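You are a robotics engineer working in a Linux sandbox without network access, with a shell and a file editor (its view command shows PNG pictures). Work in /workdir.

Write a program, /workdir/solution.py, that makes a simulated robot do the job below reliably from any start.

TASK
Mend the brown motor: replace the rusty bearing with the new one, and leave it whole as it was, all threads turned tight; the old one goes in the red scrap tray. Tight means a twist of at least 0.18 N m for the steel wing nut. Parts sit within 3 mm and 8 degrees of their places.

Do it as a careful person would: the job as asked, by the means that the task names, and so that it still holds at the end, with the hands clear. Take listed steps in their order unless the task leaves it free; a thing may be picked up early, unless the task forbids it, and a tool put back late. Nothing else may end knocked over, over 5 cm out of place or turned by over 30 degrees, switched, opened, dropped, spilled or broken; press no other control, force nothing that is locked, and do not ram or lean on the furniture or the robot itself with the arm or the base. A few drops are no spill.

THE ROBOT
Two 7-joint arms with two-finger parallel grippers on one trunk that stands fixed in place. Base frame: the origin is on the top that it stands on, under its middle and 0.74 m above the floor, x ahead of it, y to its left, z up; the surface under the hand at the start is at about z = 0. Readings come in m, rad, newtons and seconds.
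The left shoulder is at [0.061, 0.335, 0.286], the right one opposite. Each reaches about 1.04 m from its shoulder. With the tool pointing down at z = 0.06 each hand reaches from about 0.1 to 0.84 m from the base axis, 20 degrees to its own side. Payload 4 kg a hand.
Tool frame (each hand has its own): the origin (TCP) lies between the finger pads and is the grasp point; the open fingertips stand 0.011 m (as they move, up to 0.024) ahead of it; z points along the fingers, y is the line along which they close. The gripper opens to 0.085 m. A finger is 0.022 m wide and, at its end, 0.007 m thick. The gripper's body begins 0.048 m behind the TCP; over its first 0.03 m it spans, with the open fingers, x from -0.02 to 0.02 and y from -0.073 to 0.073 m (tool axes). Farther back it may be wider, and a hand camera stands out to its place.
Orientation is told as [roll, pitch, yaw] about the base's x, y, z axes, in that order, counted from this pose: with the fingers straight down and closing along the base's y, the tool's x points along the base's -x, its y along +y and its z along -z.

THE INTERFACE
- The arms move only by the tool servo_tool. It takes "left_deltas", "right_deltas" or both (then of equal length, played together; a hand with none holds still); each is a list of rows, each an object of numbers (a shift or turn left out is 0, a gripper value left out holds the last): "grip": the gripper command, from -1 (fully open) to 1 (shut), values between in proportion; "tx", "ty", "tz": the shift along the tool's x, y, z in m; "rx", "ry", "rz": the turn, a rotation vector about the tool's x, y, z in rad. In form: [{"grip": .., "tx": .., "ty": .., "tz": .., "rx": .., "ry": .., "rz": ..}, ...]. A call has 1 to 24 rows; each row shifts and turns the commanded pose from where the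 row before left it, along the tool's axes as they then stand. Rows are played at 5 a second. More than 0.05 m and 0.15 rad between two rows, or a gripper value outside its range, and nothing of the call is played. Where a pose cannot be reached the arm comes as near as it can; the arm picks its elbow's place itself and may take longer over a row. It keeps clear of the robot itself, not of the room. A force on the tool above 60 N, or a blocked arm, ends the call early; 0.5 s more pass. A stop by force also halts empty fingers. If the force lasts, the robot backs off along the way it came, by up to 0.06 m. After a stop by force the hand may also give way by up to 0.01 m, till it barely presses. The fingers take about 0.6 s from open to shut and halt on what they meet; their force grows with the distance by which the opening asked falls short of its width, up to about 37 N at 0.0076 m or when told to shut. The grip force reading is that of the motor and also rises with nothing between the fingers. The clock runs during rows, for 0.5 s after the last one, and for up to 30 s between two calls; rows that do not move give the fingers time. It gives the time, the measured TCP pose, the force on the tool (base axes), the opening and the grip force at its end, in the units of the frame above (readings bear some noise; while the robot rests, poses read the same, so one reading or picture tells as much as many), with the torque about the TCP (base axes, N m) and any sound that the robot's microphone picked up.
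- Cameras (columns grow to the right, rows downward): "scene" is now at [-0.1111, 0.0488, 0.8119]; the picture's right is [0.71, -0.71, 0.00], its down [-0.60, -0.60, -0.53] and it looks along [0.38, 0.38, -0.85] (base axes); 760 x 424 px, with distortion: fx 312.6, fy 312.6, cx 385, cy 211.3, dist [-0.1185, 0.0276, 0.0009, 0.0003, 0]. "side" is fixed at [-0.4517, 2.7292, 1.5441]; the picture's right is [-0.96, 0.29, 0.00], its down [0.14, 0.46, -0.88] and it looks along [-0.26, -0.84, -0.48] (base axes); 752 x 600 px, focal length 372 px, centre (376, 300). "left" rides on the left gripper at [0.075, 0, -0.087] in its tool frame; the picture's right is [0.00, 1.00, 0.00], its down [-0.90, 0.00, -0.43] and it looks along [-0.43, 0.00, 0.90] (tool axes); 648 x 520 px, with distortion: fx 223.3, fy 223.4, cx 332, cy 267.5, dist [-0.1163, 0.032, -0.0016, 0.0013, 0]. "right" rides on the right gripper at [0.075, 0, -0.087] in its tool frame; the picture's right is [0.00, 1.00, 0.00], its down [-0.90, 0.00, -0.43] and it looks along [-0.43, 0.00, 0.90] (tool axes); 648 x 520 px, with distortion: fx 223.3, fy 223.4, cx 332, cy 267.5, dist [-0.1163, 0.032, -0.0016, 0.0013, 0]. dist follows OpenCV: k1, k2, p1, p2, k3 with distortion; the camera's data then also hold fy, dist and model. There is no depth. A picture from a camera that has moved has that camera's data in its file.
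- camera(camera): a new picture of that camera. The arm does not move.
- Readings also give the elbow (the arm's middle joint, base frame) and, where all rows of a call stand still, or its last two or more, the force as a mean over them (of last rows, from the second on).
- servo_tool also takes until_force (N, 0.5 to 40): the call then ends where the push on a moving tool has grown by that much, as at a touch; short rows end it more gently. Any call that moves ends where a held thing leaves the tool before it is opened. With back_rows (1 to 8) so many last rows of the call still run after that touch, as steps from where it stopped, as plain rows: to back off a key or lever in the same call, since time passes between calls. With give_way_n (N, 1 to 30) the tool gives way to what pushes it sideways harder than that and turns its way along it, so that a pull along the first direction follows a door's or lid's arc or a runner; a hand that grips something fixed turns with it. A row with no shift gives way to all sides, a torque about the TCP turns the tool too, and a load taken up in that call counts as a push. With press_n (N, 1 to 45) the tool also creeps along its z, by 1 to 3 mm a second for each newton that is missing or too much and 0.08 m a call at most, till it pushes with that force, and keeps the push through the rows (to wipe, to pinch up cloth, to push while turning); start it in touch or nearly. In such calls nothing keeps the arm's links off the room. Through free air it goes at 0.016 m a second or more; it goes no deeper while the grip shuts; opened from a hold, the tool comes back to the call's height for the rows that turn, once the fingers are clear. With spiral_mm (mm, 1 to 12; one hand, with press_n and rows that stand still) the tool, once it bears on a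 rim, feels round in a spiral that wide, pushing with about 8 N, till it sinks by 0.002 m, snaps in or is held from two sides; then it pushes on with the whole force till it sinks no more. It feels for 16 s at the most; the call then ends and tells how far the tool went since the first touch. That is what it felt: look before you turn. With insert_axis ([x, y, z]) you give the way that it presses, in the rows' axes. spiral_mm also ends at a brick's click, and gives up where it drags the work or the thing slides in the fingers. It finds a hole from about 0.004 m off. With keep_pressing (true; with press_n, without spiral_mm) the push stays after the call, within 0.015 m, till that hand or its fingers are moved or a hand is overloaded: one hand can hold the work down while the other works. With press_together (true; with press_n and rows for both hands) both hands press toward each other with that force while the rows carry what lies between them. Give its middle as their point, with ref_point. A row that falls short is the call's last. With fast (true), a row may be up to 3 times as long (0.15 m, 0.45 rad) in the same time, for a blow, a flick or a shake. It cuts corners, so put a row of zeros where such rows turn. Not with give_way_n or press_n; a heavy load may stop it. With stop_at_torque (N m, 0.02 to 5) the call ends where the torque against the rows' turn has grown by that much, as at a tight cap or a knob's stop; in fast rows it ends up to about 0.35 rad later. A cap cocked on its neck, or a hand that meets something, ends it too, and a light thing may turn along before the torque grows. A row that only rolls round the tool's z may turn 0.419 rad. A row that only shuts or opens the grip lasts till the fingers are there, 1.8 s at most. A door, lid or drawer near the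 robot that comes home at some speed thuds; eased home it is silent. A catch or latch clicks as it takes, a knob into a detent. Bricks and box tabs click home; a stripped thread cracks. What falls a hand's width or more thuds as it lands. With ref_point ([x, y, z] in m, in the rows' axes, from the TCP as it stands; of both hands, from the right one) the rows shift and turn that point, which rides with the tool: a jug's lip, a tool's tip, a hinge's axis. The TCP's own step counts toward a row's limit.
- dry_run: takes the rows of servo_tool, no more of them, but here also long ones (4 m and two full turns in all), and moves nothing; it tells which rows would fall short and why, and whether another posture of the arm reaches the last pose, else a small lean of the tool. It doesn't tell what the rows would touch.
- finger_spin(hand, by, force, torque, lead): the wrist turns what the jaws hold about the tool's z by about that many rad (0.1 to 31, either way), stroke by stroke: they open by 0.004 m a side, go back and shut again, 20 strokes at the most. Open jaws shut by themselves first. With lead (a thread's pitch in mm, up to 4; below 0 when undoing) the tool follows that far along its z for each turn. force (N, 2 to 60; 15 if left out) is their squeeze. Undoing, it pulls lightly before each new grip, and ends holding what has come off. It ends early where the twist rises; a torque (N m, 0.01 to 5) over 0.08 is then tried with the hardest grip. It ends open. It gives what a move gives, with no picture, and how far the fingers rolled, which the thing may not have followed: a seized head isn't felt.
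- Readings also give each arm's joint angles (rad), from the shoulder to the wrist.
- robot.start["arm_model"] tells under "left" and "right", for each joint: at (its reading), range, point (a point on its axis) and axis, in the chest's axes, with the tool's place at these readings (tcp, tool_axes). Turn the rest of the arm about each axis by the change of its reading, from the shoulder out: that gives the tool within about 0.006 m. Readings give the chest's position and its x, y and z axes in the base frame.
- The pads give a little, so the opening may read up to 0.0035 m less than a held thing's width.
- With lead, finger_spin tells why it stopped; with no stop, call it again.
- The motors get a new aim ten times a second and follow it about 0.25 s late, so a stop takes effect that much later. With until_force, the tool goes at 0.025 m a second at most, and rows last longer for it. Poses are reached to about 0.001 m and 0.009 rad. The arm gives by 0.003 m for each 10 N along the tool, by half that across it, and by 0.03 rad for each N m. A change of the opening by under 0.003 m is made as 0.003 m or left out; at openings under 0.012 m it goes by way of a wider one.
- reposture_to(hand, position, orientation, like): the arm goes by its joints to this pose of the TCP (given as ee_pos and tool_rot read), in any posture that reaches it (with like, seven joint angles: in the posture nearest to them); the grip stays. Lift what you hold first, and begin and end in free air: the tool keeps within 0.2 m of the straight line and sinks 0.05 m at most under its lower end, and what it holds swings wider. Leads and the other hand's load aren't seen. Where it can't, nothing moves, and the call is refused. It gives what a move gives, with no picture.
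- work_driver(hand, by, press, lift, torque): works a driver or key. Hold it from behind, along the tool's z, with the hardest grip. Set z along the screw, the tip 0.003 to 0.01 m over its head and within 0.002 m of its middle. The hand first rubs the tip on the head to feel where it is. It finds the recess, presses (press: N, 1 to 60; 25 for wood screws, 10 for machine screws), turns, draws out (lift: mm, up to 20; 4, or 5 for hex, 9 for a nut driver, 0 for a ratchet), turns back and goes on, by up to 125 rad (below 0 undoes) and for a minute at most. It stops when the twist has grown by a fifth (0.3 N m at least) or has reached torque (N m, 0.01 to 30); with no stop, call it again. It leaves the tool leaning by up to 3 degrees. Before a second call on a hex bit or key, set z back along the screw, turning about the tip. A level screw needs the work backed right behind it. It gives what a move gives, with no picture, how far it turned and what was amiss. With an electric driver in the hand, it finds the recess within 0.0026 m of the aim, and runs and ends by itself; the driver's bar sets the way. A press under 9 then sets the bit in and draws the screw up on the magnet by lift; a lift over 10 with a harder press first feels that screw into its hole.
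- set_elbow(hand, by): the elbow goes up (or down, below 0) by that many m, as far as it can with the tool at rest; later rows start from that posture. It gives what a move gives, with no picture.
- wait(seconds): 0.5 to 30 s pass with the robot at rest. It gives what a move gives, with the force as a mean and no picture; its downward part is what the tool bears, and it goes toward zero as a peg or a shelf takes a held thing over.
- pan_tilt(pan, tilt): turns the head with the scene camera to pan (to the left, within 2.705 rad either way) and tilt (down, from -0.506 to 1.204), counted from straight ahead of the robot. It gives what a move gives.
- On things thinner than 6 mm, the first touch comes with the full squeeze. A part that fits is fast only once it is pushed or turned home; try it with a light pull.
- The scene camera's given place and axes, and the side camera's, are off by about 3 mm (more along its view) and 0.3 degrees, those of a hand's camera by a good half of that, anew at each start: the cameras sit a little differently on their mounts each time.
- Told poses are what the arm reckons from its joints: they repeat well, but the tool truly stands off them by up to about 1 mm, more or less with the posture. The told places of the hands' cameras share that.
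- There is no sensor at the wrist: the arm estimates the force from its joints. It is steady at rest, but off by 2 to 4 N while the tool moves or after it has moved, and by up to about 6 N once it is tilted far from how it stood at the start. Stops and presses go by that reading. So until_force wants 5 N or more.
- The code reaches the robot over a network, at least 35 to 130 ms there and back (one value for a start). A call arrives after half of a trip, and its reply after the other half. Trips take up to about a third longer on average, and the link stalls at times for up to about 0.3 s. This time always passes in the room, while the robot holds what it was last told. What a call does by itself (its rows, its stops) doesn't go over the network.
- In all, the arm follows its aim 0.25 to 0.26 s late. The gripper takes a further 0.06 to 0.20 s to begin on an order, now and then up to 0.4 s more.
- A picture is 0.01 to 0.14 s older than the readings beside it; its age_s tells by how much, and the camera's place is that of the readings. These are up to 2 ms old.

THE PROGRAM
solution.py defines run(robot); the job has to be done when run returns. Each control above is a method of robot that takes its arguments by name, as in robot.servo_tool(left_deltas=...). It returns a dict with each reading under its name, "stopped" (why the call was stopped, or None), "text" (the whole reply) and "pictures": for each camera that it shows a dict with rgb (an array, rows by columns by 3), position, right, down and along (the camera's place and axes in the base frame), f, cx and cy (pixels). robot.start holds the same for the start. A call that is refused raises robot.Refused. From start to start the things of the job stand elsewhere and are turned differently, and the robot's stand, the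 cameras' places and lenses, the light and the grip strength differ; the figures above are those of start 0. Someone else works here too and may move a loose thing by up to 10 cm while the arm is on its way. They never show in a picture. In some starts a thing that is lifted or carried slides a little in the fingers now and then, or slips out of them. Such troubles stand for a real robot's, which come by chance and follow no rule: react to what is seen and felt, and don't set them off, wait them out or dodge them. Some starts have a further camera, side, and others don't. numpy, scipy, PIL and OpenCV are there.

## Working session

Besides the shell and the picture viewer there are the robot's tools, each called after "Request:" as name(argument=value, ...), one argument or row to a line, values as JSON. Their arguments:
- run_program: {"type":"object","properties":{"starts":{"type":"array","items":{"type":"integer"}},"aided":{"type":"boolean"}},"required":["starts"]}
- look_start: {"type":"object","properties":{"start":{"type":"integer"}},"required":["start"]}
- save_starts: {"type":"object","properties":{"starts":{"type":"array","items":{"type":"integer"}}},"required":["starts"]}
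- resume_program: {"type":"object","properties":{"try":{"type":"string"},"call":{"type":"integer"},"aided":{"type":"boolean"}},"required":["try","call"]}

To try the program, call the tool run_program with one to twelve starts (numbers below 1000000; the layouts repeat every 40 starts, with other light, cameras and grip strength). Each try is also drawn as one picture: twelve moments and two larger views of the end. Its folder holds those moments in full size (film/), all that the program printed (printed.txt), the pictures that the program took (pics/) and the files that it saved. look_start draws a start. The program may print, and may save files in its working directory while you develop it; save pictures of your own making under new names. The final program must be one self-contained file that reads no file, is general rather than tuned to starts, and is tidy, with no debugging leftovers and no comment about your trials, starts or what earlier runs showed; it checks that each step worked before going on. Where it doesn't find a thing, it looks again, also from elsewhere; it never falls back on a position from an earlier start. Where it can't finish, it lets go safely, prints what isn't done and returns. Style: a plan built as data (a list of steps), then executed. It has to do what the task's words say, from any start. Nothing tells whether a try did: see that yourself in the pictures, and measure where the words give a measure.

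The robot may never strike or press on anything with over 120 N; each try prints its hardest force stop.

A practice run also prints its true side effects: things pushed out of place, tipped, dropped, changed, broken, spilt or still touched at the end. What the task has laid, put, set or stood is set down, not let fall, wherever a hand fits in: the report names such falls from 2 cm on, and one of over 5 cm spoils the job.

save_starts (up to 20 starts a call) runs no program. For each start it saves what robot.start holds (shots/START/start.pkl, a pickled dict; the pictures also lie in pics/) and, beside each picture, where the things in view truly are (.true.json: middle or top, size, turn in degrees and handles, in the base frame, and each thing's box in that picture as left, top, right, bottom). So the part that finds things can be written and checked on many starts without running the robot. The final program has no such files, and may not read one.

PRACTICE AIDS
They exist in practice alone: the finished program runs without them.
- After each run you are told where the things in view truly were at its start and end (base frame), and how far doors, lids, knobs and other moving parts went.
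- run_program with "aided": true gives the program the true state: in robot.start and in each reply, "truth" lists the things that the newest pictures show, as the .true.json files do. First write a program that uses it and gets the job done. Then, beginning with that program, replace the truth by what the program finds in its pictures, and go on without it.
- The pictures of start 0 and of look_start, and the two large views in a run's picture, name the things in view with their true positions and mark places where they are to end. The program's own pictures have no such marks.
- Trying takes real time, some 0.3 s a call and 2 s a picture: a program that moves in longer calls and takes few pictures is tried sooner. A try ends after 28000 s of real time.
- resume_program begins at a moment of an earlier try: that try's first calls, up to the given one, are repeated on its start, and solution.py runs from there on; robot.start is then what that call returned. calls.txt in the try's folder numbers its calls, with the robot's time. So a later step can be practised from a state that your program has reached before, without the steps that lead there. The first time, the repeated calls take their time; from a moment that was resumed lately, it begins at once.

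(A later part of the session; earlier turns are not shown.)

```bash
cd /workdir; sed -n 1,470p src/c_job.py
```

```text
# ------------------------------------------------------------------ the job

LOOK_HEIGHT, SURVEY_HEIGHT = 0.175, 0.27
LEVEL = 0.07                # a part that leans less than this can go onto the shaft
FALLEN = 1.0                # a part that leans more than this lies on its side
TIP_IN, TIP_OUT = 0.61, -0.91       # the hand's leans when it takes such a part and when it stands it up
OVER_FLANGE = NUT.seat + Hand.FINGER_TIP + 0.003    # the lowest that the TCP goes round a stud
WRIST_SWING = 2.7           # either way from the middle of its range
TIGHT_TWIST = 0.45          # over twice what is asked for, as the reading is rough


@dataclass
class Part:
    name: str
    kind: Kind
    foot: np.ndarray = None     # where it was last seen or felt
    tilt: float = 0.0           # by which it leans there
    turn: float = 0.0           # by which the hand has turned it; while it is held, less the hand's yaw
    failed_grips: list = field(default_factory=list)    # the foot and the hand's yaw of each

    def failed_yaws(self):
        """The yaws of the grips that failed where the part now is."""
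        return [yaw for foot, yaw in self.failed_grips if apart(foot, self.foot) < 0.005]


class Job:
    def __init__(self, robot):
        self.hand = Hand(robot)
        self.parts = {name: Part(name, kind) for name, kind in PARTS.items()}
        self.home = self.hand.easy_yaw      # the yaw with the wrist in the middle of its range
        self.motor = self.board = self.tray = self.stud_angle = self.cover_spot = None
        self.load = None                    # the part in the hand
        self.load_pose = None               # its foot and axis in the tool frame
        self.least_opening = None           # under which the fingers have lost it
        self.drift = np.zeros(3)            # by which the last stroke on a nut drew the hand aside

    # ---- moving

    @property
    def hang(self):
        """How far the lowest point of hand and load lies under the TCP."""
        return self.load_pose.foot[2] if self.load else Hand.FINGER_TIP

    def wrist_allows(self, yaw):
        """The nearest to a yaw that the wrist can turn."""
        return np.clip(nearest_alike(yaw, self.home, 2 * np.pi), self.home - WRIST_SWING, self.home + WRIST_SWING)

    def on_motor(self, foot):
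        return apart(foot, self.motor) < MOTOR_RADIUS and foot[2] > BOARD_TOP + 0.025

    def by_flange(self, part, foot):
        """Whether a part lies under the motor's flange, or too near it for upright fingers."""
        return (part.kind is not COVER and not self.on_motor(foot)
                and apart(foot, self.motor) < MOTOR_RADIUS + max(part.kind.radius, 0.018))

    def clear_heights(self, path):
        """The TCP heights at which hand and load pass over everything along a path."""
        if self.motor is None:
            return path[:, 2]
        things = [Part("motor", MOTOR, self.motor)] + [
            part for part in self.parts.values() if part is not self.load and part.foot is not None]
        moving = self.hand.outline + ([(self.load.kind.radius, self.hang)] if self.load else [])
        heights = np.full(len(path), TRAY_RIM + self.hang)
        for thing in things:
            for (radius, top), (reach, hang) in product(thing.kind.outline, moving):
                near = apart(path, thing.foot) < radius + reach + 0.006
                near = np.convolve(near, np.ones(3))[1:-1] > 0
                heights[near] = np.maximum(heights[near], thing.foot[2] + top + radius * np.sin(thing.tilt) + hang)
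        return np.maximum(path[:, 2], heights + 0.011)

    def travel(self, goal, yaw, axes=None):
        """Rise clear, turn, pass over what is in the way, and come down to the goal."""
        hand = self.hand
        if hand.wound_up:
            hand.unwind(self.home)
        spacing = 0.02 if self.load else 0.035
        path = np.linspace(hand.aim, goal, 2 + int(apart(hand.place, goal) / spacing))
        path[:, 2] = self.clear_heights(path)
        hand.rise_to(path[0, 2], 0.012 if self.load else Hand.ROW_SHIFT)
        self.check_load()
        if abs(yaw - hand.yaw) > 0.4:
            hand.turn_to(yaw)
        axes = hand.axes_for(goal, yaw) if axes is None else axes
        poses = [(point, hand.axes_for(point, yaw)) for point in path[1:]] + [(goal, axes)]
        hand.go(hand.rows_through(poses, 0.025 if self.load else Hand.ROW_SHIFT) + [{}, {}])
        self.check_load()
        return axes

    def check_load(self):
        if self.load:
            self.load.foot = self.hand.place + self.hand.axes @ self.load_pose.foot
            if self.hand.opening < self.least_opening:
                part, self.load = self.load, None
                part.turn += self.hand.yaw
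                self.hand.wait(1.5)
                raise Setback(f"the {part.name} slipped out")

    def open_up(self):
        """Let go of the load where it stands, and rise clear of it."""
        self.check_load()
        part, self.load = self.load, None
        part.turn += self.hand.yaw
        self.hand.grip(max(part.kind.gap, self.hand.opening + 0.011))
        self.hand.rise_to(self.hand.place[2] + 0.03, 0.015)

    # ---- looking

    def look_down(self, point, height=LOOK_HEIGHT):
        """A view from straight above the point."""
        place = at_height(point, height) + polar(Hand.CAMERA_OUT, self.home)
        self.travel(at_height(place, self.clear_heights(place[None])[0]), self.home)
        view = self.hand.view()
        if self.board:
            view.motor = self.motor
            self.board.update(view)
        return view

    def survey_points(self):
        return [self.board.point(along, BOARD_MIDDLE[1]) for along in (-0.16, 0.16)]

    def look_over_board(self):
        for point in self.survey_points():
            self.look_down(point, SURVEY_HEIGHT)

    def stud(self, index):
        return self.motor + polar(STUD_CIRCLE, self.stud_angle + index * THIRD)

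    def measure_motor(self, view):
        """The motor stands loose and may have been nudged, with all that is on it: find its axis again."""
        cover = self.parts["cover"]
        kind = COVER if cover is not self.load and self.seated(cover) else MOTOR
        rough = best_match([view], kind.bands, kind.face, at_height(self.motor, kind.seat), 0.02, 0.001)
        pose = fit_edges([view], kind.edges, rough, 2)
        if pose.score < 0.3:
            raise Setback("the motor is not to be seen where it was")
        shift = at_height(pose.foot, 0) - self.motor
        for part in self.parts.values():
            if part.foot is not None and self.on_motor(part.foot):
                part.foot = part.foot + shift
        self.motor = self.motor + shift

    def measure_studs(self, view, bands, height):
        angle, clearness = threefold_angle(view, bands, at_height(self.motor, height))
        if clearness < 0.1:
            raise Setback("the studs are not to be seen")
        self.stud_angle = nearest_alike(angle, self.stud_angle or angle, THIRD)

    def seated(self, part):
        return (apart(part.foot, self.motor) < 0.004) and abs(part.foot[2] - part.kind.seat) < 0.003

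    def may_lie(self, part, feet):
        """Where a part can be: on or beside the board, on the motor or on the shaft's end, but not in another."""
        off_axis, height = apart(feet, self.motor), feet[..., 2]
        on_top = off_axis < np.where(height > SHAFT_TOP - 0.02, 0.015, MOTOR_RADIUS)
        on_top &= off_axis > (0.06 if part.kind is NUT else -1)
        able = np.where(height > BOARD_TOP + 0.02, on_top, off_axis > 0.078) & (self.board.inset(feet) > -0.04)
        for other in self.parts.values():
            if other is not part and other.foot is not None and apart(other.foot, self.motor) > 0.01:
                able &= apart(feet, other.foot) > min(other.kind.radius, 0.055)
        return able

    def vantage(self, part, foot):
        """Where to look down from: straight above a part, unless the flange may hide it."""
        return foot + 0.1 * way(self.motor, foot) if self.by_flange(part, foot) else foot

    def likely_spots(self, part, view, span, bands, heights):
        """The places in a view where bands fit, the best first."""
        given = []

        def allowed(feet):
            return np.all([self.may_lie(part, feet)] + [apart(feet, foot) > part.kind.radius for foot in given], 0)

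        while bands:
            spot = best_match([view], bands, part.kind.face, view.place, span, 0.001, heights, allowed=allowed)
            if spot.score < 0.6 * CLEAR_BANDS:
                return
            given.append(spot.foot)
            yield spot

    def find_by_rings(self, part, view, span):
        """The pose of a round part that stands about upright; or None."""
        kind = part.kind
        heights = {BOARD_TOP, MOTOR.seat, STUD_TOP, kind.seat, kind.entry - 0.004}
        spots = islice(self.likely_spots(part, view, span, kind.bands, heights), 1 if kind is COVER else 3)
        return next(filter(None, (self.confirm_rings(part, view, spot) for spot in spots)), None)

    def confirm_rings(self, part, view, pose):
        """A likely pose, measured from two sides; or None if the part is not there."""
        kind = part.kind
        vantage = self.vantage(part, pose.foot)
        views = [view if apart(view.place, vantage) < 0.03 else self.look_down(vantage)]
        views.append(self.look_down(vantage + polar(0.28 * (pose.foot[2] - views[0].place[2]), self.home)))
        step = 0.001 if kind is COVER else 0.0004
        pose = best_match(views, kind.bands, kind.face, pose.foot, 0.025, 2.5 * step,
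                          np.arange(0.001, max(kind.seat, STUD_TOP, pose.foot[2]) + 0.01, 0.004))
        middle = pose.foot
        for axes in ([UP] + leaning_axes((0.25, 0.5) if kind in (NEW_BEARING, CANOPY) else (), 8), None):
            pose = best_match(views, kind.bands, kind.face, middle, 0.004, step,
                              middle[2] + np.arange(-0.003, 0.0031, 0.001 if axes is None else 0.003),
                              axes or [pose.axis])
            middle = pose.foot + kind.face * (pose.axis - UP)
        if pose.score < CLEAR_BANDS:
            return None
        if kind.edges:
            pose = fit_edges(views, kind.edges, pose, 5)
            if pose.score < 0.45:
                return None
        return self.at_rest(part, pose)

    def find_leaning(self, part, view, span):
        """The pose of the cover where it has come to lean on something; or None."""
        pose = match_leaning([view], part.kind, view.place, span)
        if pose.score < CLEAR_BANDS:
            return None
        views = [self.look_down(pose.foot + polar(out, self.home), SURVEY_HEIGHT) for out in (0.04, -0.04)]
        pose = fit_edges(views, part.kind.edges, match_leaning(views, part.kind, pose.foot, 0.04), 5)
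        return self.at_rest(part, pose) if pose.score > 0.45 else None

    def shape_in(self, view, part, near, span):
        """A part's pose by its shape, with allowance for what the flange hides and for the paler table."""
        pose = fit_shape(view, part.kind, near, span)
        shown = 0.7 if self.by_flange(part, pose.foot) else 0.85 if self.board.inset(pose.foot) < 0 else 1.0
        return pose._replace(score=pose.score / shown)

    def shape_guesses(self, part, view, span):
        """The places in a view where a part's shape shows best."""
        kind = part.kind
        blob = (Band(kind.shape.feature, 0, 0.55 * kind.radius, 1),
                Band(kind.shape.feature, 1.15 * kind.radius, 1.4 * kind.radius, -1))
        # No shape stands out against the inside of the open motor.
        heights = (BOARD_TOP, NUT.seat) if self.seated(self.parts["cover"]) else (BOARD_TOP,)
        guesses = [self.shape_in(view, part, spot.foot, 0.008)
                   for spot in islice(self.likely_spots(part, view, span, blob, heights), 5)]
        guesses = [guess for guess in guesses if guess.score > 0.8 * CLEAR_SHAPE]
        guesses.sort(key=lambda guess: (part.foot is None or apart(guess.foot, part.foot) > 0.015, -guess.score))
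        return [shape_middle(kind, guess) for guess in guesses[:2]]

    def find_by_shape(self, part, view, span):
        """The pose of a part that stands or lies in any way; or None."""
        for middle in self.shape_guesses(part, view, span):
            for _ in range(3):
                if not self.on_motor(middle):
                    middle[2] = self.floor_at(middle)
                vantage = self.vantage(part, middle)
                view = view if apart(view.place, vantage) < 0.006 else self.look_down(vantage)
                pose = self.shape_in(view, part, middle, 0.02)
                before, middle = middle, shape_middle(part.kind, pose)
                if pose.score < 0.8 * CLEAR_SHAPE or apart(before, middle) < 0.004:
                    break
            if pose.score > CLEAR_SHAPE and self.may_lie(part, middle):
                return pose
        return None

    def floor_at(self, point, overhang=0.003):
        """The height of what is under a point."""
        if self.on_motor(point):
            return STATOR_TOP if apart(point, self.motor) < STATOR_RADIUS + 0.005 else MOTOR.seat
        if self.tray is not None and apart(point, self.tray) < TRAY_SIDE / 2:
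            return TRAY_FLOOR
        return BOARD_TOP if self.board.inset(point) > -overhang else 0.0

    def at_rest(self, part, pose):
        """The pose of a part that lies about flat on something whose height is known."""
        on_axis = apart(pose.foot, self.motor) < 0.004
        floor = part.kind.seat if on_axis else BOARD_TOP
        doubt = 0.0025 if part.kind.edges else 0.01
        if abs(pose.foot[2] - floor) < doubt and tilt_of(pose.axis) < (3 if on_axis else 1) * LEVEL:
            return Pose(at_height(pose.foot + part.kind.face * pose.axis, floor), UP, pose.score)
        return pose

    def locate(self, part):
        """Find a part: first where it was last, then all over the board."""
        outlooks = [(self.vantage(part, part.foot), LOOK_HEIGHT, 0.12)] if part.foot is not None else []
        outlooks += [(point, SURVEY_HEIGHT, 0.22) for point in self.survey_points()]
        outlooks += [(self.board.point(along, across), LOOK_HEIGHT, 0.15)
                     for along in (-0.15, 0.0, 0.2) for across in (0.12, -0.12)]
        find_fallen = self.find_leaning if part.kind is COVER else self.find_by_shape
        for point, height, span in outlooks:
            view = self.look_down(point, height)
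            pose = self.find_by_rings(part, view, span) or find_fallen(part, view, span)
            if pose:
                part.foot, part.tilt = pose.foot, tilt_of(pose.axis)
                return pose
        raise Setback(f"the {part.name} is not to be found")

    def locate_tray(self):
        outlooks = [(self.tray, 0.2)] if self.tray is not None else []
        for point, height in outlooks + [(point, SURVEY_HEIGHT) for point in self.survey_points()]:
            view = self.look_down(point, height)
            self.tray = find_tray(view, view.place, 0.3)
            if self.tray is not None:
                return view
        raise Setback("the red tray is not to be found")

    def inspect_load(self):
        """See how the load sits in the fingers; tell whether it is level with the tool."""
        hand, kind = self.hand, self.load.kind
        view = hand.view()
        view.shows_hand = True
        foot, axis = hand.place + hand.axes @ self.load_pose.foot, hand.axes @ self.load_pose.axis
        rough = best_match([view], kind.bands, kind.face, foot, 0.012, 0.0006,
                           foot[2] + np.arange(-0.012, 0.0061, 0.002), [axis])
        pose = fit_edges([view], kind.edges, rough, 5)
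        if pose.score < 0.3:
            return view, False
        self.load_pose = Pose(hand.axes.T @ (pose.foot - hand.place), hand.axes.T @ pose.axis, pose.score)
        return view, tilt_of(-self.load_pose.axis) < LEVEL

    # ---- taking and laying down

    def discs(self, but):
        """Centres and radii of the motor and of the parts other than this one."""
        return [(self.motor, MOTOR_RADIUS + 0.005)] + [
            (part.foot, part.kind.radius) for part in self.parts.values()
            if part is not but and part.foot is not None]

    def free_spot(self, part, reserved=()):
        """A bare place on the board for a part, near where it is and easy to reach."""
        board, kind = self.board, part.kind
        points = board.points
        room = board.room(self.discs(part) + list(reserved))
        margin = 0.004 if kind is COVER else max(0.03, kind.gap / 2 + 0.02 - kind.radius)
        spare = room - kind.radius - margin
        inset = board.inset(points) - (0.7 * kind.radius if kind is COVER else kind.radius + 0.03)
        reach = apart(points, self.hand.shoulder)
        merit = (np.minimum(spare, 0.02) + 0.4 * np.minimum(inset, 0.03) + 0.15 * np.minimum(inset, 0.09)
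                 + 5 * np.minimum(spare, 0) + 3 * np.minimum(inset, 0) - 0.1 * apart(points, part.foot)
                 - 3 * np.maximum(0.31 - reach, 0) - 1.5 * np.maximum(reach - 0.67, 0))
        index = np.unravel_index(merit.argmax(), merit.shape)
        if room[index] < kind.radius or inset[index] < -0.02:
            raise Setback(f"there is no room for the {part.name}")
        return points[index]

    def finger_room(self, part, foot, yaws, gap):
        """For each yaw, how near the open fingers come to a part's neighbours."""
        fingers = np.stack([foot + polar(side * (gap / 2 + out), yaws + np.pi / 2) + polar(along, yaws)
                            for side in (1, -1) for out in (0, 0.012, 0.025) for along in (-0.011, 0, 0.011)])
        if self.on_motor(foot):
            core = STATOR_RADIUS if apart(foot, self.motor) > 0.05 else 0.013
            posts = [(self.stud(index), 0.008) for index in range(3)]
            posts.append((self.motor, DOME_RADIUS if self.seated(self.parts["cover"]) else core))
            room = np.min([apart(fingers, centre) - radius for centre, radius in posts], 0)
        else:
            room = self.board.read(self.board.room(self.discs(part), (foot, part.kind.radius + 0.004)), fingers)
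        return np.minimum(room.min(0), 0.012)

    def roomiest_yaw(self, part, pose, gap):
        """The yaw that keeps the fingers off the neighbours, across a part's slope and away from grips that failed."""
        yaws = self.home + np.arange(-1.9, 1.91, 0.05)
        slope = np.abs(polar(1, yaws + np.pi / 2) @ pose.axis) * (tilt_of(pose.axis) > LEVEL)
        overhang = np.maximum(-self.board.inset(pose.foot - polar(Hand.CAMERA_OUT, yaws)), 0)
        failed = sum(np.cos(yaws - yaw) ** 16 for yaw in part.failed_yaws())
        return yaws[np.argmax(self.finger_room(part, pose.foot, yaws, gap) - 0.1 * slope - 0.03 * overhang
                              - 0.01 * failed - 0.001 * np.abs(yaws - self.home))]

    def grip_yaw(self, part, pose):
        if part.kind is NUT:
            return nearest_alike(pose.heading + np.pi / 2, self.home, np.pi)
        if part.kind is COVER and part.tilt > LEVEL:
            return nearest_alike(angle_of(pose.axis), self.home, np.pi)
        if part.kind is COVER or self.seated(part):
            return self.home
        return self.roomiest_yaw(part, pose, part.kind.gap)

    def close_on(self, part, pose, yaw):
        """Come down round a part and take hold of it; the hand leans as the cover does."""
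        hand, kind = self.hand, part.kind
        back = pose.axis if kind is COVER else UP
        place = pose.foot + kind.face / 2 * (pose.axis - back) + kind.hang * back
        lowest = self.floor_at(pose.foot, 0.017) + Hand.FINGER_TIP
        place[2] = max(place[2], OVER_FLANGE if kind is NUT and self.on_motor(pose.foot) else lowest)
        axes = hand.axes_for(place, yaw, -np.arcsin(polar(1, yaw) @ back))
        hand.grip(kind.gap)
        hand.settle(place + 0.025 * back, self.travel(place + 0.025 * back, yaw, axes))
        touched = hand.feel_toward(place, 0.004, force=8, within=0.003)
        if hand.place[2] > place[2] + 0.003:
            raise Setback(f"the fingers met something beside the {part.name}")
        if touched or hand.place[2] > place[2] + 0.0015:
            hand.rise_to(hand.place[2] + 0.003)
        else:
            hand.settle(place, axes)
        hand.grip(kind.squeeze)
        if abs(hand.opening - kind.width) > 0.004:
            hand.grip(kind.gap)
            raise Setback(f"the fingers missed the {part.name}")
        self.note_load(part, pose, kind.width - 0.005)

    def note_load(self, part, pose, least_opening):
        to_tool = self.hand.axes.T
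        self.load, self.least_opening = part, least_opening
        part.tilt, part.turn, part.failed_grips = 0.0, part.turn - self.hand.yaw, []
        self.load_pose = Pose(to_tool @ (pose.foot - self.hand.place) * [1, 0, 1], to_tool @ pose.axis, 0)

    def lift_off(self, part):
        """Lift the load a little. Where the fingertips bear on something, the first pull only eases them."""
        hand, height = self.hand, self.hand.place[2]
        for _ in range(3):
            hand.go([{"tz": -0.006}, {}])
            if hand.place[2] > height + 0.0025:
                return
            if hand.reading["left_ft_force"][2] < -6:
                break
        self.open_up()
        raise Setback(f"the {part.name} is held fast")

    def take(self, part):
        """Pick a part up, and draw it sideways if its rim would catch under the flange."""
        hand, pose = self.hand, self.make_ready(part)
        yaw = self.grip_yaw(part, pose)
        try:
            self.close_on(part, pose, yaw)
            self.lift_off(part)
        except Setback:
            part.failed_grips.append((pose.foot, yaw))
            raise
        under_flange = MOTOR_RADIUS + part.kind.radius + 0.006 - apart(pose.foot, self.motor)
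        if under_flange > 0 and pose.foot[2] < BOARD_TOP + 0.005:
            hand.go(hand.rows_through([(hand.aim + under_flange * way(self.motor, pose.foot), hand.aim_axes)], 0.005))

    def lay_down(self, spot, yaw):
        """Lower the load onto a spot without pressing on it, and let go."""
        hand, kind = self.hand, self.load.kind
        place = spot + self.hang * UP
        droop = kind.radius * np.sin(tilt_of(hand.axes_for(place, yaw) @ self.load_pose.axis))
        self.travel(place + (droop + 0.018) * UP, yaw, hand.axes_for(place, yaw))
        if apart(hand.place, place) > 0.006:
            raise Setback("the arm does not get to its place")
        hand.feel_down(place[2] + 0.0007, 0.002, within=droop + 0.004)
        self.check_load()
        if hand.place[2] > place[2] + droop + 0.014:
            raise Setback(f"the {self.load.name} does not come to rest on its spot")
        part = self.load
        self.open_up()
        part.foot = np.array(spot)

    def park(self):
        """Lay the load on the board, where one spot is kept for the cover."""
        if self.load.kind is COVER:
            return self.lay_down(self.cover_spot, self.home)
        kept = [(self.cover_spot, COVER.radius)] if self.on_motor(self.parts["cover"].foot) else []
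        self.lay_down(self.free_spot(self.load, kept), self.home)

    # ---- parts that lie awkwardly

    def make_ready(self, part):
        """Find a part, and see to it that it stands upright with room for the fingers."""
        for _ in range(7):
            pose = self.locate(part)
            if self.by_flange(part, pose.foot):
                self.draw_out(part, pose)
            elif part.tilt > FALLEN and self.neighbours(part):
                self.take_off(self.neighbours(part)[0].name)
            elif part.tilt > FALLEN:
                self.stand_up(part, pose)
            elif part.kind is NUT and self.hemmed_in(part, pose):
                self.pinch(part, pose, self.roomiest_yaw(part, pose, NUT.shape.width + 0.012))
                self.lift_off(part)
                self.park()
            else:
                return pose
        raise Setback(f"the {part.name} cannot be got upright and in the open")

    def neighbours(self, part):
        """The small parts that stand on the board so near a fallen one that the fingers may meet them."""
        reach = part.kind.shape.width / 2 + 0.02
        return [other for other in self.parts.values()
                if other.kind is not COVER and other.foot is not None and other.tilt < LEVEL
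                and other.foot[2] < BOARD_TOP + 0.002 and apart(other.foot, part.foot) < reach + other.kind.radius]

    def hemmed_in(self, nut, pose):
```

```bash
cd /workdir; sed -n 470,920p src/c_job.py
```

```text
    def hemmed_in(self, nut, pose):
        """Whether the fingers cannot get at a nut's hub, so that it has to be taken by its wings."""
        return len(nut.failed_yaws()) > 1 or self.finger_room(nut, pose.foot, self.grip_yaw(nut, pose), 0.012) <= 0

    def pinch(self, part, pose, yaw, lean=0.0, aside=0.0):
        """Take a part by its waist with the corners of the fingertips, coming down aside of it if need be."""
        hand, kind = self.hand, part.kind
        floor = shape_middle(kind, pose)[2]
        waist = pose.foot + kind.shape.waist * pose.axis
        side = np.copysign(Hand.FINGER_WIDTH / 2, lean)
        corner = at_height(waist - polar(side * (1 - abs(lean) / 0.7), yaw), max(floor - 0.0005, waist[2] - 0.012))
        axes = hand.axes_for(waist, yaw, lean, aside + 0.085 / hand.length * hand.back_for(yaw, lean))
        place = corner - axes @ [side, 0, hand.tip_at(kind.shape.width)]
        gap = kind.shape.width + 0.014
        hand.grip(gap)
        start = place + aside - 0.06 * axes[:, 2]
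        hand.settle(start, self.travel(start, yaw, axes))
        hand.feel_toward(place + aside - 0.008 * axes[:, 2], 0.005, force=8, within=0)
        if not hand.feel_toward(place + aside, 0.002, force=8, within=0.002):
            hand.feel_toward(place, 0.0015, force=7)
        hand.grip(kind.squeeze)
        if hand.opening < kind.squeeze + 0.002:
            hand.grip(gap)
            hand.play(hand.rows_through([(start, axes)], 0.015))
            raise Setback(f"the fingers missed the {part.name}")
        self.note_load(part, Pose(at_height(waist, floor), UP, 0), kind.squeeze + 0.002)

    def draw_out(self, part, pose):
        """Reach in under the flange, draw a part out and lay it in the open."""
        hand, outward = self.hand, way(self.motor, pose.foot)
        yaw = nearest_alike(angle_of(outward), self.home, 2 * np.pi)
        if abs(yaw - self.home) > 2.2:
            yaw = nearest_alike(yaw, self.home, np.pi)
        way_out = (MOTOR_RADIUS + 0.015 - apart(pose.foot, self.motor)) * outward
        self.pinch(part, pose, yaw, -0.5 * polar(1, yaw) @ outward, way_out)
        lifted = hand.aim + 0.003 * UP
        clear = lifted + way_out + part.kind.radius * outward
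        hand.go(hand.rows_through([(lifted, hand.aim_axes), (clear, hand.aim_axes)], 0.005))
        self.park()

    def tipping_room(self, room, spots, yaw):
        """What is to spare, of room and of reach, for the hand to lean both ways over spots."""
        board, hand = self.board, self.hand
        line = np.stack([spots + polar(out, yaw) for out in np.linspace(-0.12, 0.15, 10)])
        spare = [board.read(room, line).min(0) - 0.045, board.inset(line).min(0) + 0.03, board.inset(spots) - 0.07]
        spare += [hand.spare_reach(spots + 0.03 * UP + hand.back_for(yaw, lean)) - 0.02 for lean in (TIP_IN, TIP_OUT)]
        return np.minimum(np.min(spare, 0), 0.02)

    def tipping_place(self, part, foot, own_yaws):
        """A spot and a yaw for tipping a part: its own, if those will do."""
        hand, spots = self.hand, self.board.points[::5, ::5].reshape(-1, 3)
        self.look_over_board()
        room = self.board.room(self.discs(part), but=(foot, part.kind.radius + 0.015))
        choices = [(self.tipping_room(room, foot, yaw) + 0.025, foot, yaw)
                   for yaw in own_yaws if abs(yaw - self.home) < 1.8]
        for yaw in self.home + np.arange(-1.6, 1.61, 0.2):
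            merit = self.tipping_room(room, spots, yaw) - 0.02 * apart(spots, foot)
            choices.append((merit.max(), spots[merit.argmax()], yaw))
        for merit, spot, yaw in sorted(choices, key=lambda choice: -choice[0]):
            low = at_height(spot, BOARD_TOP + 0.02)
            if merit > -0.03 and hand.reaches([(low, hand.axes_for(low, yaw, lean)) for lean in (0, TIP_IN, TIP_OUT)]):
                return spot, yaw
        raise Setback(f"there is no room to stand the {part.name} up")

    def stand_up(self, part, pose):
        """Tip a fallen part toward upright, or first carry it to where there is room for that."""
        hand, period = self.hand, np.pi if part.kind.shape.reversible else 2 * np.pi
        own_yaw = nearest_alike(pose.heading + np.pi, self.home, period)
        upside_down = tilt_of(pose.axis) > np.pi - LEVEL
        own_yaws = own_yaw + (np.arange(-np.pi, np.pi, 0.2) if upside_down else period * np.array([-1, 0, 1]))
        spot, yaw = self.tipping_place(part, pose.foot, own_yaws)
        if spot is not pose.foot:
            flip = np.pi * (abs(own_yaw - self.home) > WRIST_SWING)
            self.pinch(part, pose, self.wrist_allows(own_yaw + flip))
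            return self.lay_down(spot, self.wrist_allows(yaw + flip))
        share = min(tilt_of(pose.axis) / (TIP_IN - TIP_OUT), 1)
        self.pinch(part, pose, yaw, share * TIP_IN)
        hand.rise_to(BOARD_TOP + 0.06, 0.012)
        hand.settle(hand.aim, hand.axes_for(hand.aim, yaw, share * TIP_OUT))
        if not hand.feel_down(BOARD_TOP + 0.01, 0.002, within=0):
            raise Setback(f"the {part.name} does not come down on the board")
        self.open_up()

    # ---- the steps

    def survey(self):
        """Find the motor, calibrate the camera on it, and find the board's outline."""
        hand = self.hand
        start = hand.place
        for shift in [np.zeros(3)] + list(polar(0.15, self.home + np.pi + np.array([0, 1.3, -1.3]))):
            self.travel(at_height(start + shift, max(start[2], 0.3)), self.home)
            view = hand.view()
            self.motor, gains = find_motor(view, view.place, 0.35)
            if self.motor is not None:
                break
        else:
            raise Setback("the motor is not to be found")
        hand.gains = hand.gains * gains
        views = [self.look_down(self.motor, 0.3)]
        self.home = hand.middle_yaw
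        for turn in (-2.35, -0.8, 0.8, 2.35):
            self.travel(at_height(self.motor, LOOK_HEIGHT), self.home + turn)
            views.append(hand.view())
        views.append(self.look_down(self.motor))
        mount, self.motor, miss = fit_mount(views, at_height(self.motor, COVER.seat), hand.mount)
        if miss > 0.6:
            raise Setback("the views of the motor do not agree")
        hand.mount = mount
        self.board = Board(self.motor, views)
        self.measure_studs(views[-1], STUD_OR_NUT_BANDS, NUT.seat + NUT.face)
        for part in self.parts.values():
            if part.kind is not NEW_BEARING:
                part.foot = at_height(self.motor, part.kind.seat)
        for index, name in enumerate(NUT_NAMES):
            self.parts[name].foot = at_height(self.stud(index), NUT.seat)

    def look_for(self, name):
        self.locate(self.parts[name])

    def map_board(self):
        self.look_over_board()
        self.cover_spot = self.free_spot(self.parts["cover"])

    def clear_cover_spot(self):
        for part in self.parts.values():
            if part.foot is not None and apart(part.foot, self.cover_spot) < COVER.radius + part.kind.radius:
                self.take_off(part.name)
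        self.map_board()

    def take_off(self, name):
        part = self.parts[name]
        self.take(part)
        self.park()
        if self.on_motor(self.locate(part).foot):
            raise Setback(f"the {name} is still on the motor")

    def seen_in_tray(self, part):
        view = self.locate_tray()
        seen = best_match([view], part.kind.bands, part.kind.face, self.tray, TRAY_SIDE / 2, 0.001,
                          allowed=lambda feet: apart(feet, self.tray) < TRAY_SIDE / 2)
        if seen.score > CLEAR_BANDS:
            part.foot = seen.foot
        return seen.score > CLEAR_BANDS

    def scrap(self, name):
        part = self.parts[name]
        if self.seen_in_tray(part) and part.failed_grips:
            return      # it has slipped into the tray, and the fingers find no room round it
        self.take(part)
        outward = way(self.hand.shoulder, self.tray)
        self.lay_down(self.tray + 0.008 * outward, nearest_alike(angle_of(outward), self.home, np.pi))

    def check_tray(self, name):
        if not self.seen_in_tray(self.parts[name]):
            self.scrap(name)
            raise Setback(f"the {name} was not to be seen in the tray")

    def take_level(self, part):
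        """Take a part; if it leans in the fingers, lay it flat and take it again."""
        for _ in range(3):
            self.take(part)
            self.hand.rise_to(self.hand.place[2] + 0.02, 0.012)
            if self.inspect_load()[1]:
                return
            self.park()
        raise Setback(f"the {part.name} does not sit level in the fingers")

    def hold_over_shaft(self, yaw):
        """Bring the load's bore over the shaft and the cover's holes over the studs."""
        hand, kind = self.hand, self.load.kind
        high = at_height(self.motor, SHAFT_TOP + 0.012 + self.hang)
        self.travel(high, yaw)
        view, level = self.inspect_load()
        if not level:
            raise Setback(f"the {self.load.name} has shifted in the fingers")
        if kind is COVER:
            foot, axis = hand.place + hand.axes @ self.load_pose.foot, hand.axes @ self.load_pose.axis
            holes, clearness = threefold_angle(view, HOLE_BANDS, foot + 0.0015 * axis, axis)
            if clearness < 0.05:
                raise Setback("the cover's holes are not to be seen")
            yaw = hand.yaw + nearest_alike(self.stud_angle - holes, 0, THIRD)
        else:
            self.measure_motor(view)
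        axes = hand.axes_for(high, yaw)
        for height in (SHAFT_TOP + 0.012, kind.entry + 0.006):
            hand.settle(at_height(self.motor, height) - axes @ self.load_pose.foot, axes)

    def slide_home(self):
        """Lower the load along the shaft onto its seat, feeling for the way where it catches."""
        hand, kind = self.hand, self.load.kind
        yaw, nudges = hand.yaw, [0.012, -0.012, 0.024, -0.024, 0.038, -0.038]
        stages = [(kind.entry - 0.006, 0.002), (max(kind.seat, STUD_TOP) + 0.005, 0.005), (kind.seat - 0.008, 0.002)]
        for _ in range(9):
            for height, step in stages:
                if hand.place[2] > height + self.hang + 0.001 and hand.feel_down(height + self.hang, step):
                    break
            self.check_load()
            foot = self.load.foot[2]
            if foot < kind.seat + 0.003:
                return
            if kind is COVER and abs(foot - STUD_TOP) < 0.004:
                if not nudges:
                    break
                hand.rise_to(STUD_TOP + 0.004 + self.hang)
                place = at_height(self.motor, STUD_TOP + 0.004)
                axes = hand.axes_for(hand.place, yaw + nudges.pop(0))
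                hand.settle(place - axes @ self.load_pose.foot, axes)
            else:
                hand.feel_round()
                self.check_load()
                if self.load.foot[2] > foot - 0.002:
                    break
        raise Setback(f"the {self.load.name} does not go down onto its seat")

    def put_on(self, name):
        part = self.parts[name]
        if self.seated_as_seen(part):
            return
        if part.kind is COVER and part.foot[2] > BOARD_TOP + 0.005:
            self.take_off(name)
        view = self.look_down(self.motor)
        self.measure_motor(view)
        if part.kind is COVER:
            self.measure_studs(view, STUD_BANDS, STUD_TOP - 0.003)
        self.take_level(part)
        self.hold_over_shaft(self.wrist_allows(-part.turn))
        self.slide_home()
        self.open_up()
        if not self.seated_as_seen(part):
            raise Setback(f"the {name} is not on its seat")

    def seated_as_seen(self, part):
        self.locate(part)
        return self.seated(part)

    def look_at_stud(self, nut):
        """A view from straight above a nut's stud, and the nut's pose if it sits on it."""
        view = self.look_down(self.motor)
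        self.measure_motor(view)
        self.measure_studs(view, STUD_OR_NUT_BANDS, NUT.seat + NUT.face)
        height = np.clip(nut.foot[2], NUT.seat, NUT.seat + THREAD_LENGTH)
        stud = at_height(self.stud(NUT_NAMES.index(nut.name)), height)
        view = self.look_down(stud)
        pose = fit_shape(view, NUT, stud, 0.006, tilts=[0])
        return view, pose if pose.score > CLEAR_SHAPE and apart(pose.foot, stud) < 0.004 else None

    def grip_nut_on_stud(self, nut):
        """Take hold of a nut on its stud; give the yaw halfway through its strokes, or None if it is not there."""
        _, pose = self.look_at_stud(nut)
        if not pose:
            return None
        # The strokes end where the fingers open along the cover's dome, not toward it.
        easy, along_dome = self.hand.middle_yaw, angle_of(way(self.motor, pose.foot)) + np.pi / 2
        middle = np.clip(nearest_alike(along_dome, easy, np.pi), easy - 1, easy + 1)
        nut.foot = at_height(pose.foot, NUT.seat)       # should this grip miss, the next goes deeper
        self.close_on(nut, pose, nearest_alike(pose.heading + np.pi / 2, middle, np.pi))
        nut.foot, self.load = pose.foot, None
        return middle

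    def stroke(self, nut, turn, step=Hand.ROW_ROLL, **options):
        """Turn the held nut, counter-clockwise for a turn over zero; tell whether that was stopped."""
        hand, place, yaw = self.hand, self.hand.place, self.hand.yaw
        stopped = hand.play(hand.roll_rows(turn, step), **options)
        self.drift = at_height(hand.place - place, 0)
        nut.foot[2] += THREAD_PITCH * (hand.yaw - yaw) / (2 * np.pi)
        if abs(hand.opening - NUT.width) > 0.004:
            raise Setback(f"the fingers lost the {nut.name}")
        return stopped

    def regrip(self, nut, turn):
        """Go back over the wings and take hold anew, nearer to where the stud drew the hand."""
        hand, lift, eased = self.hand, 0.0205, 0.003
        height = max(min(nut.foot[2], NUT.seat + THREAD_LENGTH) + NUT.hang, OVER_FLANGE)
        along, across, _ = (hand.axes.T @ self.drift / 2).tolist()
        up = [hand.grip_row(NUT.gap), {"tx": along, "ty": across, "tz": -lift}]
        down = [{"tz": float(lift + hand.aim[2] - height - 2 * eased)}, {"tz": eased}, {"tz": eased}, {}]
        hand.go(up + hand.roll_rows(turn) + down + [hand.grip_row(0)])

    def comes_free(self, nut):
        """Try a nut that is near the end of its thread with a short pull; if it follows, it is the load."""
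        hand, height, pull = self.hand, self.hand.place[2], 0.004
        if nut.foot[2] < NUT.seat + 0.8 * THREAD_LENGTH:
            return False
        hand.go([{"tz": -pull}, {}])
        if hand.place[2] < height + 0.0025:
            hand.go([{"tz": pull}])
            return False
        self.note_load(nut, Pose(hand.place - (height - NUT.seat - THREAD_LENGTH) * UP, UP, 0), NUT.width / 2)
        return True

    def unscrew(self, name):
        hand, nut = self.hand, self.parts[name]
        middle = self.grip_nut_on_stud(nut)
        if middle is None:
            return self.take_off_stray(nut)
        for strokes in range(25):
            if self.comes_free(nut):
                return self.park()
            if strokes:
                self.regrip(nut, -np.pi)
            if self.stroke(nut, middle + np.pi / 2 - hand.yaw):
                raise Setback(hand.reading["stopped"])
        raise Setback(f"the {name} does not come off")

    def take_off_stray(self, nut):
        foot = self.locate(nut).foot
        if self.on_motor(foot):
            if apart(foot, self.stud(NUT_NAMES.index(nut.name))) < 0.004:
                raise Setback(f"the {nut.name} is still on its stud")
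            self.take(nut)
            self.park()

    def set_on_stud(self, name):
        hand, nut = self.hand, self.parts[name]
        view, pose = self.look_at_stud(nut)
        if pose:
            nut.foot = at_height(pose.foot, NUT.seat + THREAD_LENGTH)
            return
        stud = best_match([view], STUD_BANDS, 0, at_height(self.stud(NUT_NAMES.index(name)), STUD_TOP), 0.004, 0.0001)
        if stud.score < 0.06:
            raise Setback(f"the stud of the {name} is not to be seen")
        self.take(nut)
        axes = self.travel(stud.foot + (0.01 + self.hang) * UP, hand.yaw)
        for along, across in NUT_TRIES:
            hand.settle(stud.foot + 0.003 * UP + axes @ ([along, across, 0] - self.load_pose.foot), axes)
            hand.feel_down(NUT.seat + THREAD_LENGTH - 0.004 + self.hang, 0.0015, force=5)
            self.check_load()
            if abs(nut.foot[2] - NUT.seat - THREAD_LENGTH) < 0.003:
                self.open_up()
                nut.foot = at_height(stud.foot, NUT.seat + THREAD_LENGTH)
                return
            hand.rise_to(STUD_TOP + 0.003 + self.hang)
        raise Setback(f"the {name} does not go onto its stud")

    def tighten(self, name):
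        hand, nut = self.hand, self.parts[name]
        middle = self.grip_nut_on_stud(nut)
        if middle is None:
            self.set_on_stud(name)
            raise Setback(f"the {name} was not on its stud")
        end = middle - np.pi / 2
        for _ in range(26):
            step = Hand.ROW_ROLL if nut.foot[2] > NUT.seat + 0.001 else 0.14
            if self.stroke(nut, end - hand.yaw, step, stop_at_torque=0.33) or hand.twist > TIGHT_TWIST:
                if self.pull_tight(nut):
                    break
            if hand.yaw < end + 0.1:
                self.regrip(nut, np.pi)
        else:
            raise Setback(f"the {name} does not get tight")
        hand.grip(NUT.gap)
        hand.rise_to(hand.place[2] + 0.03, 0.015)
        if nut.foot[2] > NUT.seat + 0.0012:
            raise Setback(f"the {name} jams before it is down")
        nut.foot[2] = NUT.seat

    def pull_tight(self, nut):
        """Turn on in small steps till several readings agree that the nut is tight."""
        twists = [self.hand.twist]
        while len(twists) < 15 and self.hand.wrist < WRIST_SWING + 0.15:
            self.stroke(nut, -0.06)
            twists.append(self.hand.twist)
            if len(twists) >= 3 and np.mean(twists[-3:]) > TIGHT_TWIST:
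                return True
            if len(twists) >= 5 and np.mean(twists) < 0.1:
                break
        return False

    def recover(self):
        """Get back to an empty hand, clear of the work."""
        hand = self.hand
        hand.wait(0.5)
        self.check_load()
        if self.load:
            self.park()
        elif hand.place[2] < LOOK_HEIGHT:
            hand.grip(min(hand.opening + 0.012, Hand.FULL_OPENING))
            hand.go([{"tz": -0.0125}] * 4)
            hand.rise_to(LOOK_HEIGHT, 0.02)

    def withdraw(self):
        """Set down whatever is still held, and raise the hand clear."""
        hand = self.hand
        if self.load:
            hand.feel_down(self.hang - 0.005, 0.003, within=0)
            hand.play([hand.grip_row(max(self.load.kind.gap, hand.opening + 0.011))])
        hand.play(hand.rows_to_height(max(hand.aim[2], SURVEY_HEIGHT), 0.02))


# ------------------------------------------------------------------ the plan

NUT_NAMES = ["first wing nut", "second wing nut", "third wing nut"]
NUT_TRIES = 0.001 * np.array(sorted(product(range(-2, 3), repeat=2), key=np.linalg.norm)[:13])
PARTS = {"canopy": CANOPY, "cover": COVER, "rusty bearing": RUSTY_BEARING, "new bearing": NEW_BEARING,
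         **{name: NUT for name in NUT_NAMES}}

Step = namedtuple("Step", "text action arguments")
PLAN = [
    Step("find the motor", Job.survey, ()),
    Step("find the new bearing", Job.look_for, ("new bearing",)),
    Step("choose a place for the cover", Job.map_board, ()),
    Step("take the canopy off", Job.take_off, ("canopy",)),
    *[Step(f"take the {name} off", Job.unscrew, (name,)) for name in NUT_NAMES],
    Step("make room for the cover", Job.clear_cover_spot, ()),
    Step("take the cover off", Job.take_off, ("cover",)),
    Step("lay the rusty bearing in the red tray", Job.scrap, ("rusty bearing",)),
    Step("see that it lies there", Job.check_tray, ("rusty bearing",)),
    Step("fit the new bearing", Job.put_on, ("new bearing",)),
    Step("put the cover back", Job.put_on, ("cover",)),
    *[step for name in NUT_NAMES for step in (
        Step(f"set the {name} on its stud", Job.set_on_stud, (name,)),
        Step(f"turn the {name} tight", Job.tighten, (name,)))],
    Step("put the canopy back", Job.put_on, ("canopy",)),
]
TRIES = 8


def carry_out(robot, job, step):
    """Try a step till it has worked; tell whether it has."""
    for _ in range(TRIES):
        try:
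            step.action(job, *step.arguments)
            return True
        except (Setback, robot.Refused) as setback:
            print(f"{step.text}: {setback}")
        for _ in range(TRIES):
            try:
                job.recover()
                break
            except (Setback, robot.Refused) as setback:
                print(f"freeing the hand: {setback}")
        else:
            return False
    return False


def run(robot):
    job = Job(robot)
    for index, step in enumerate(PLAN):
        if not carry_out(robot, job, step):
            print("Not done: " + "; ".join(left.text for left in PLAN[index:]) + ".")
            break
    else:
        print("The motor is mended.")
    job.withdraw()
```

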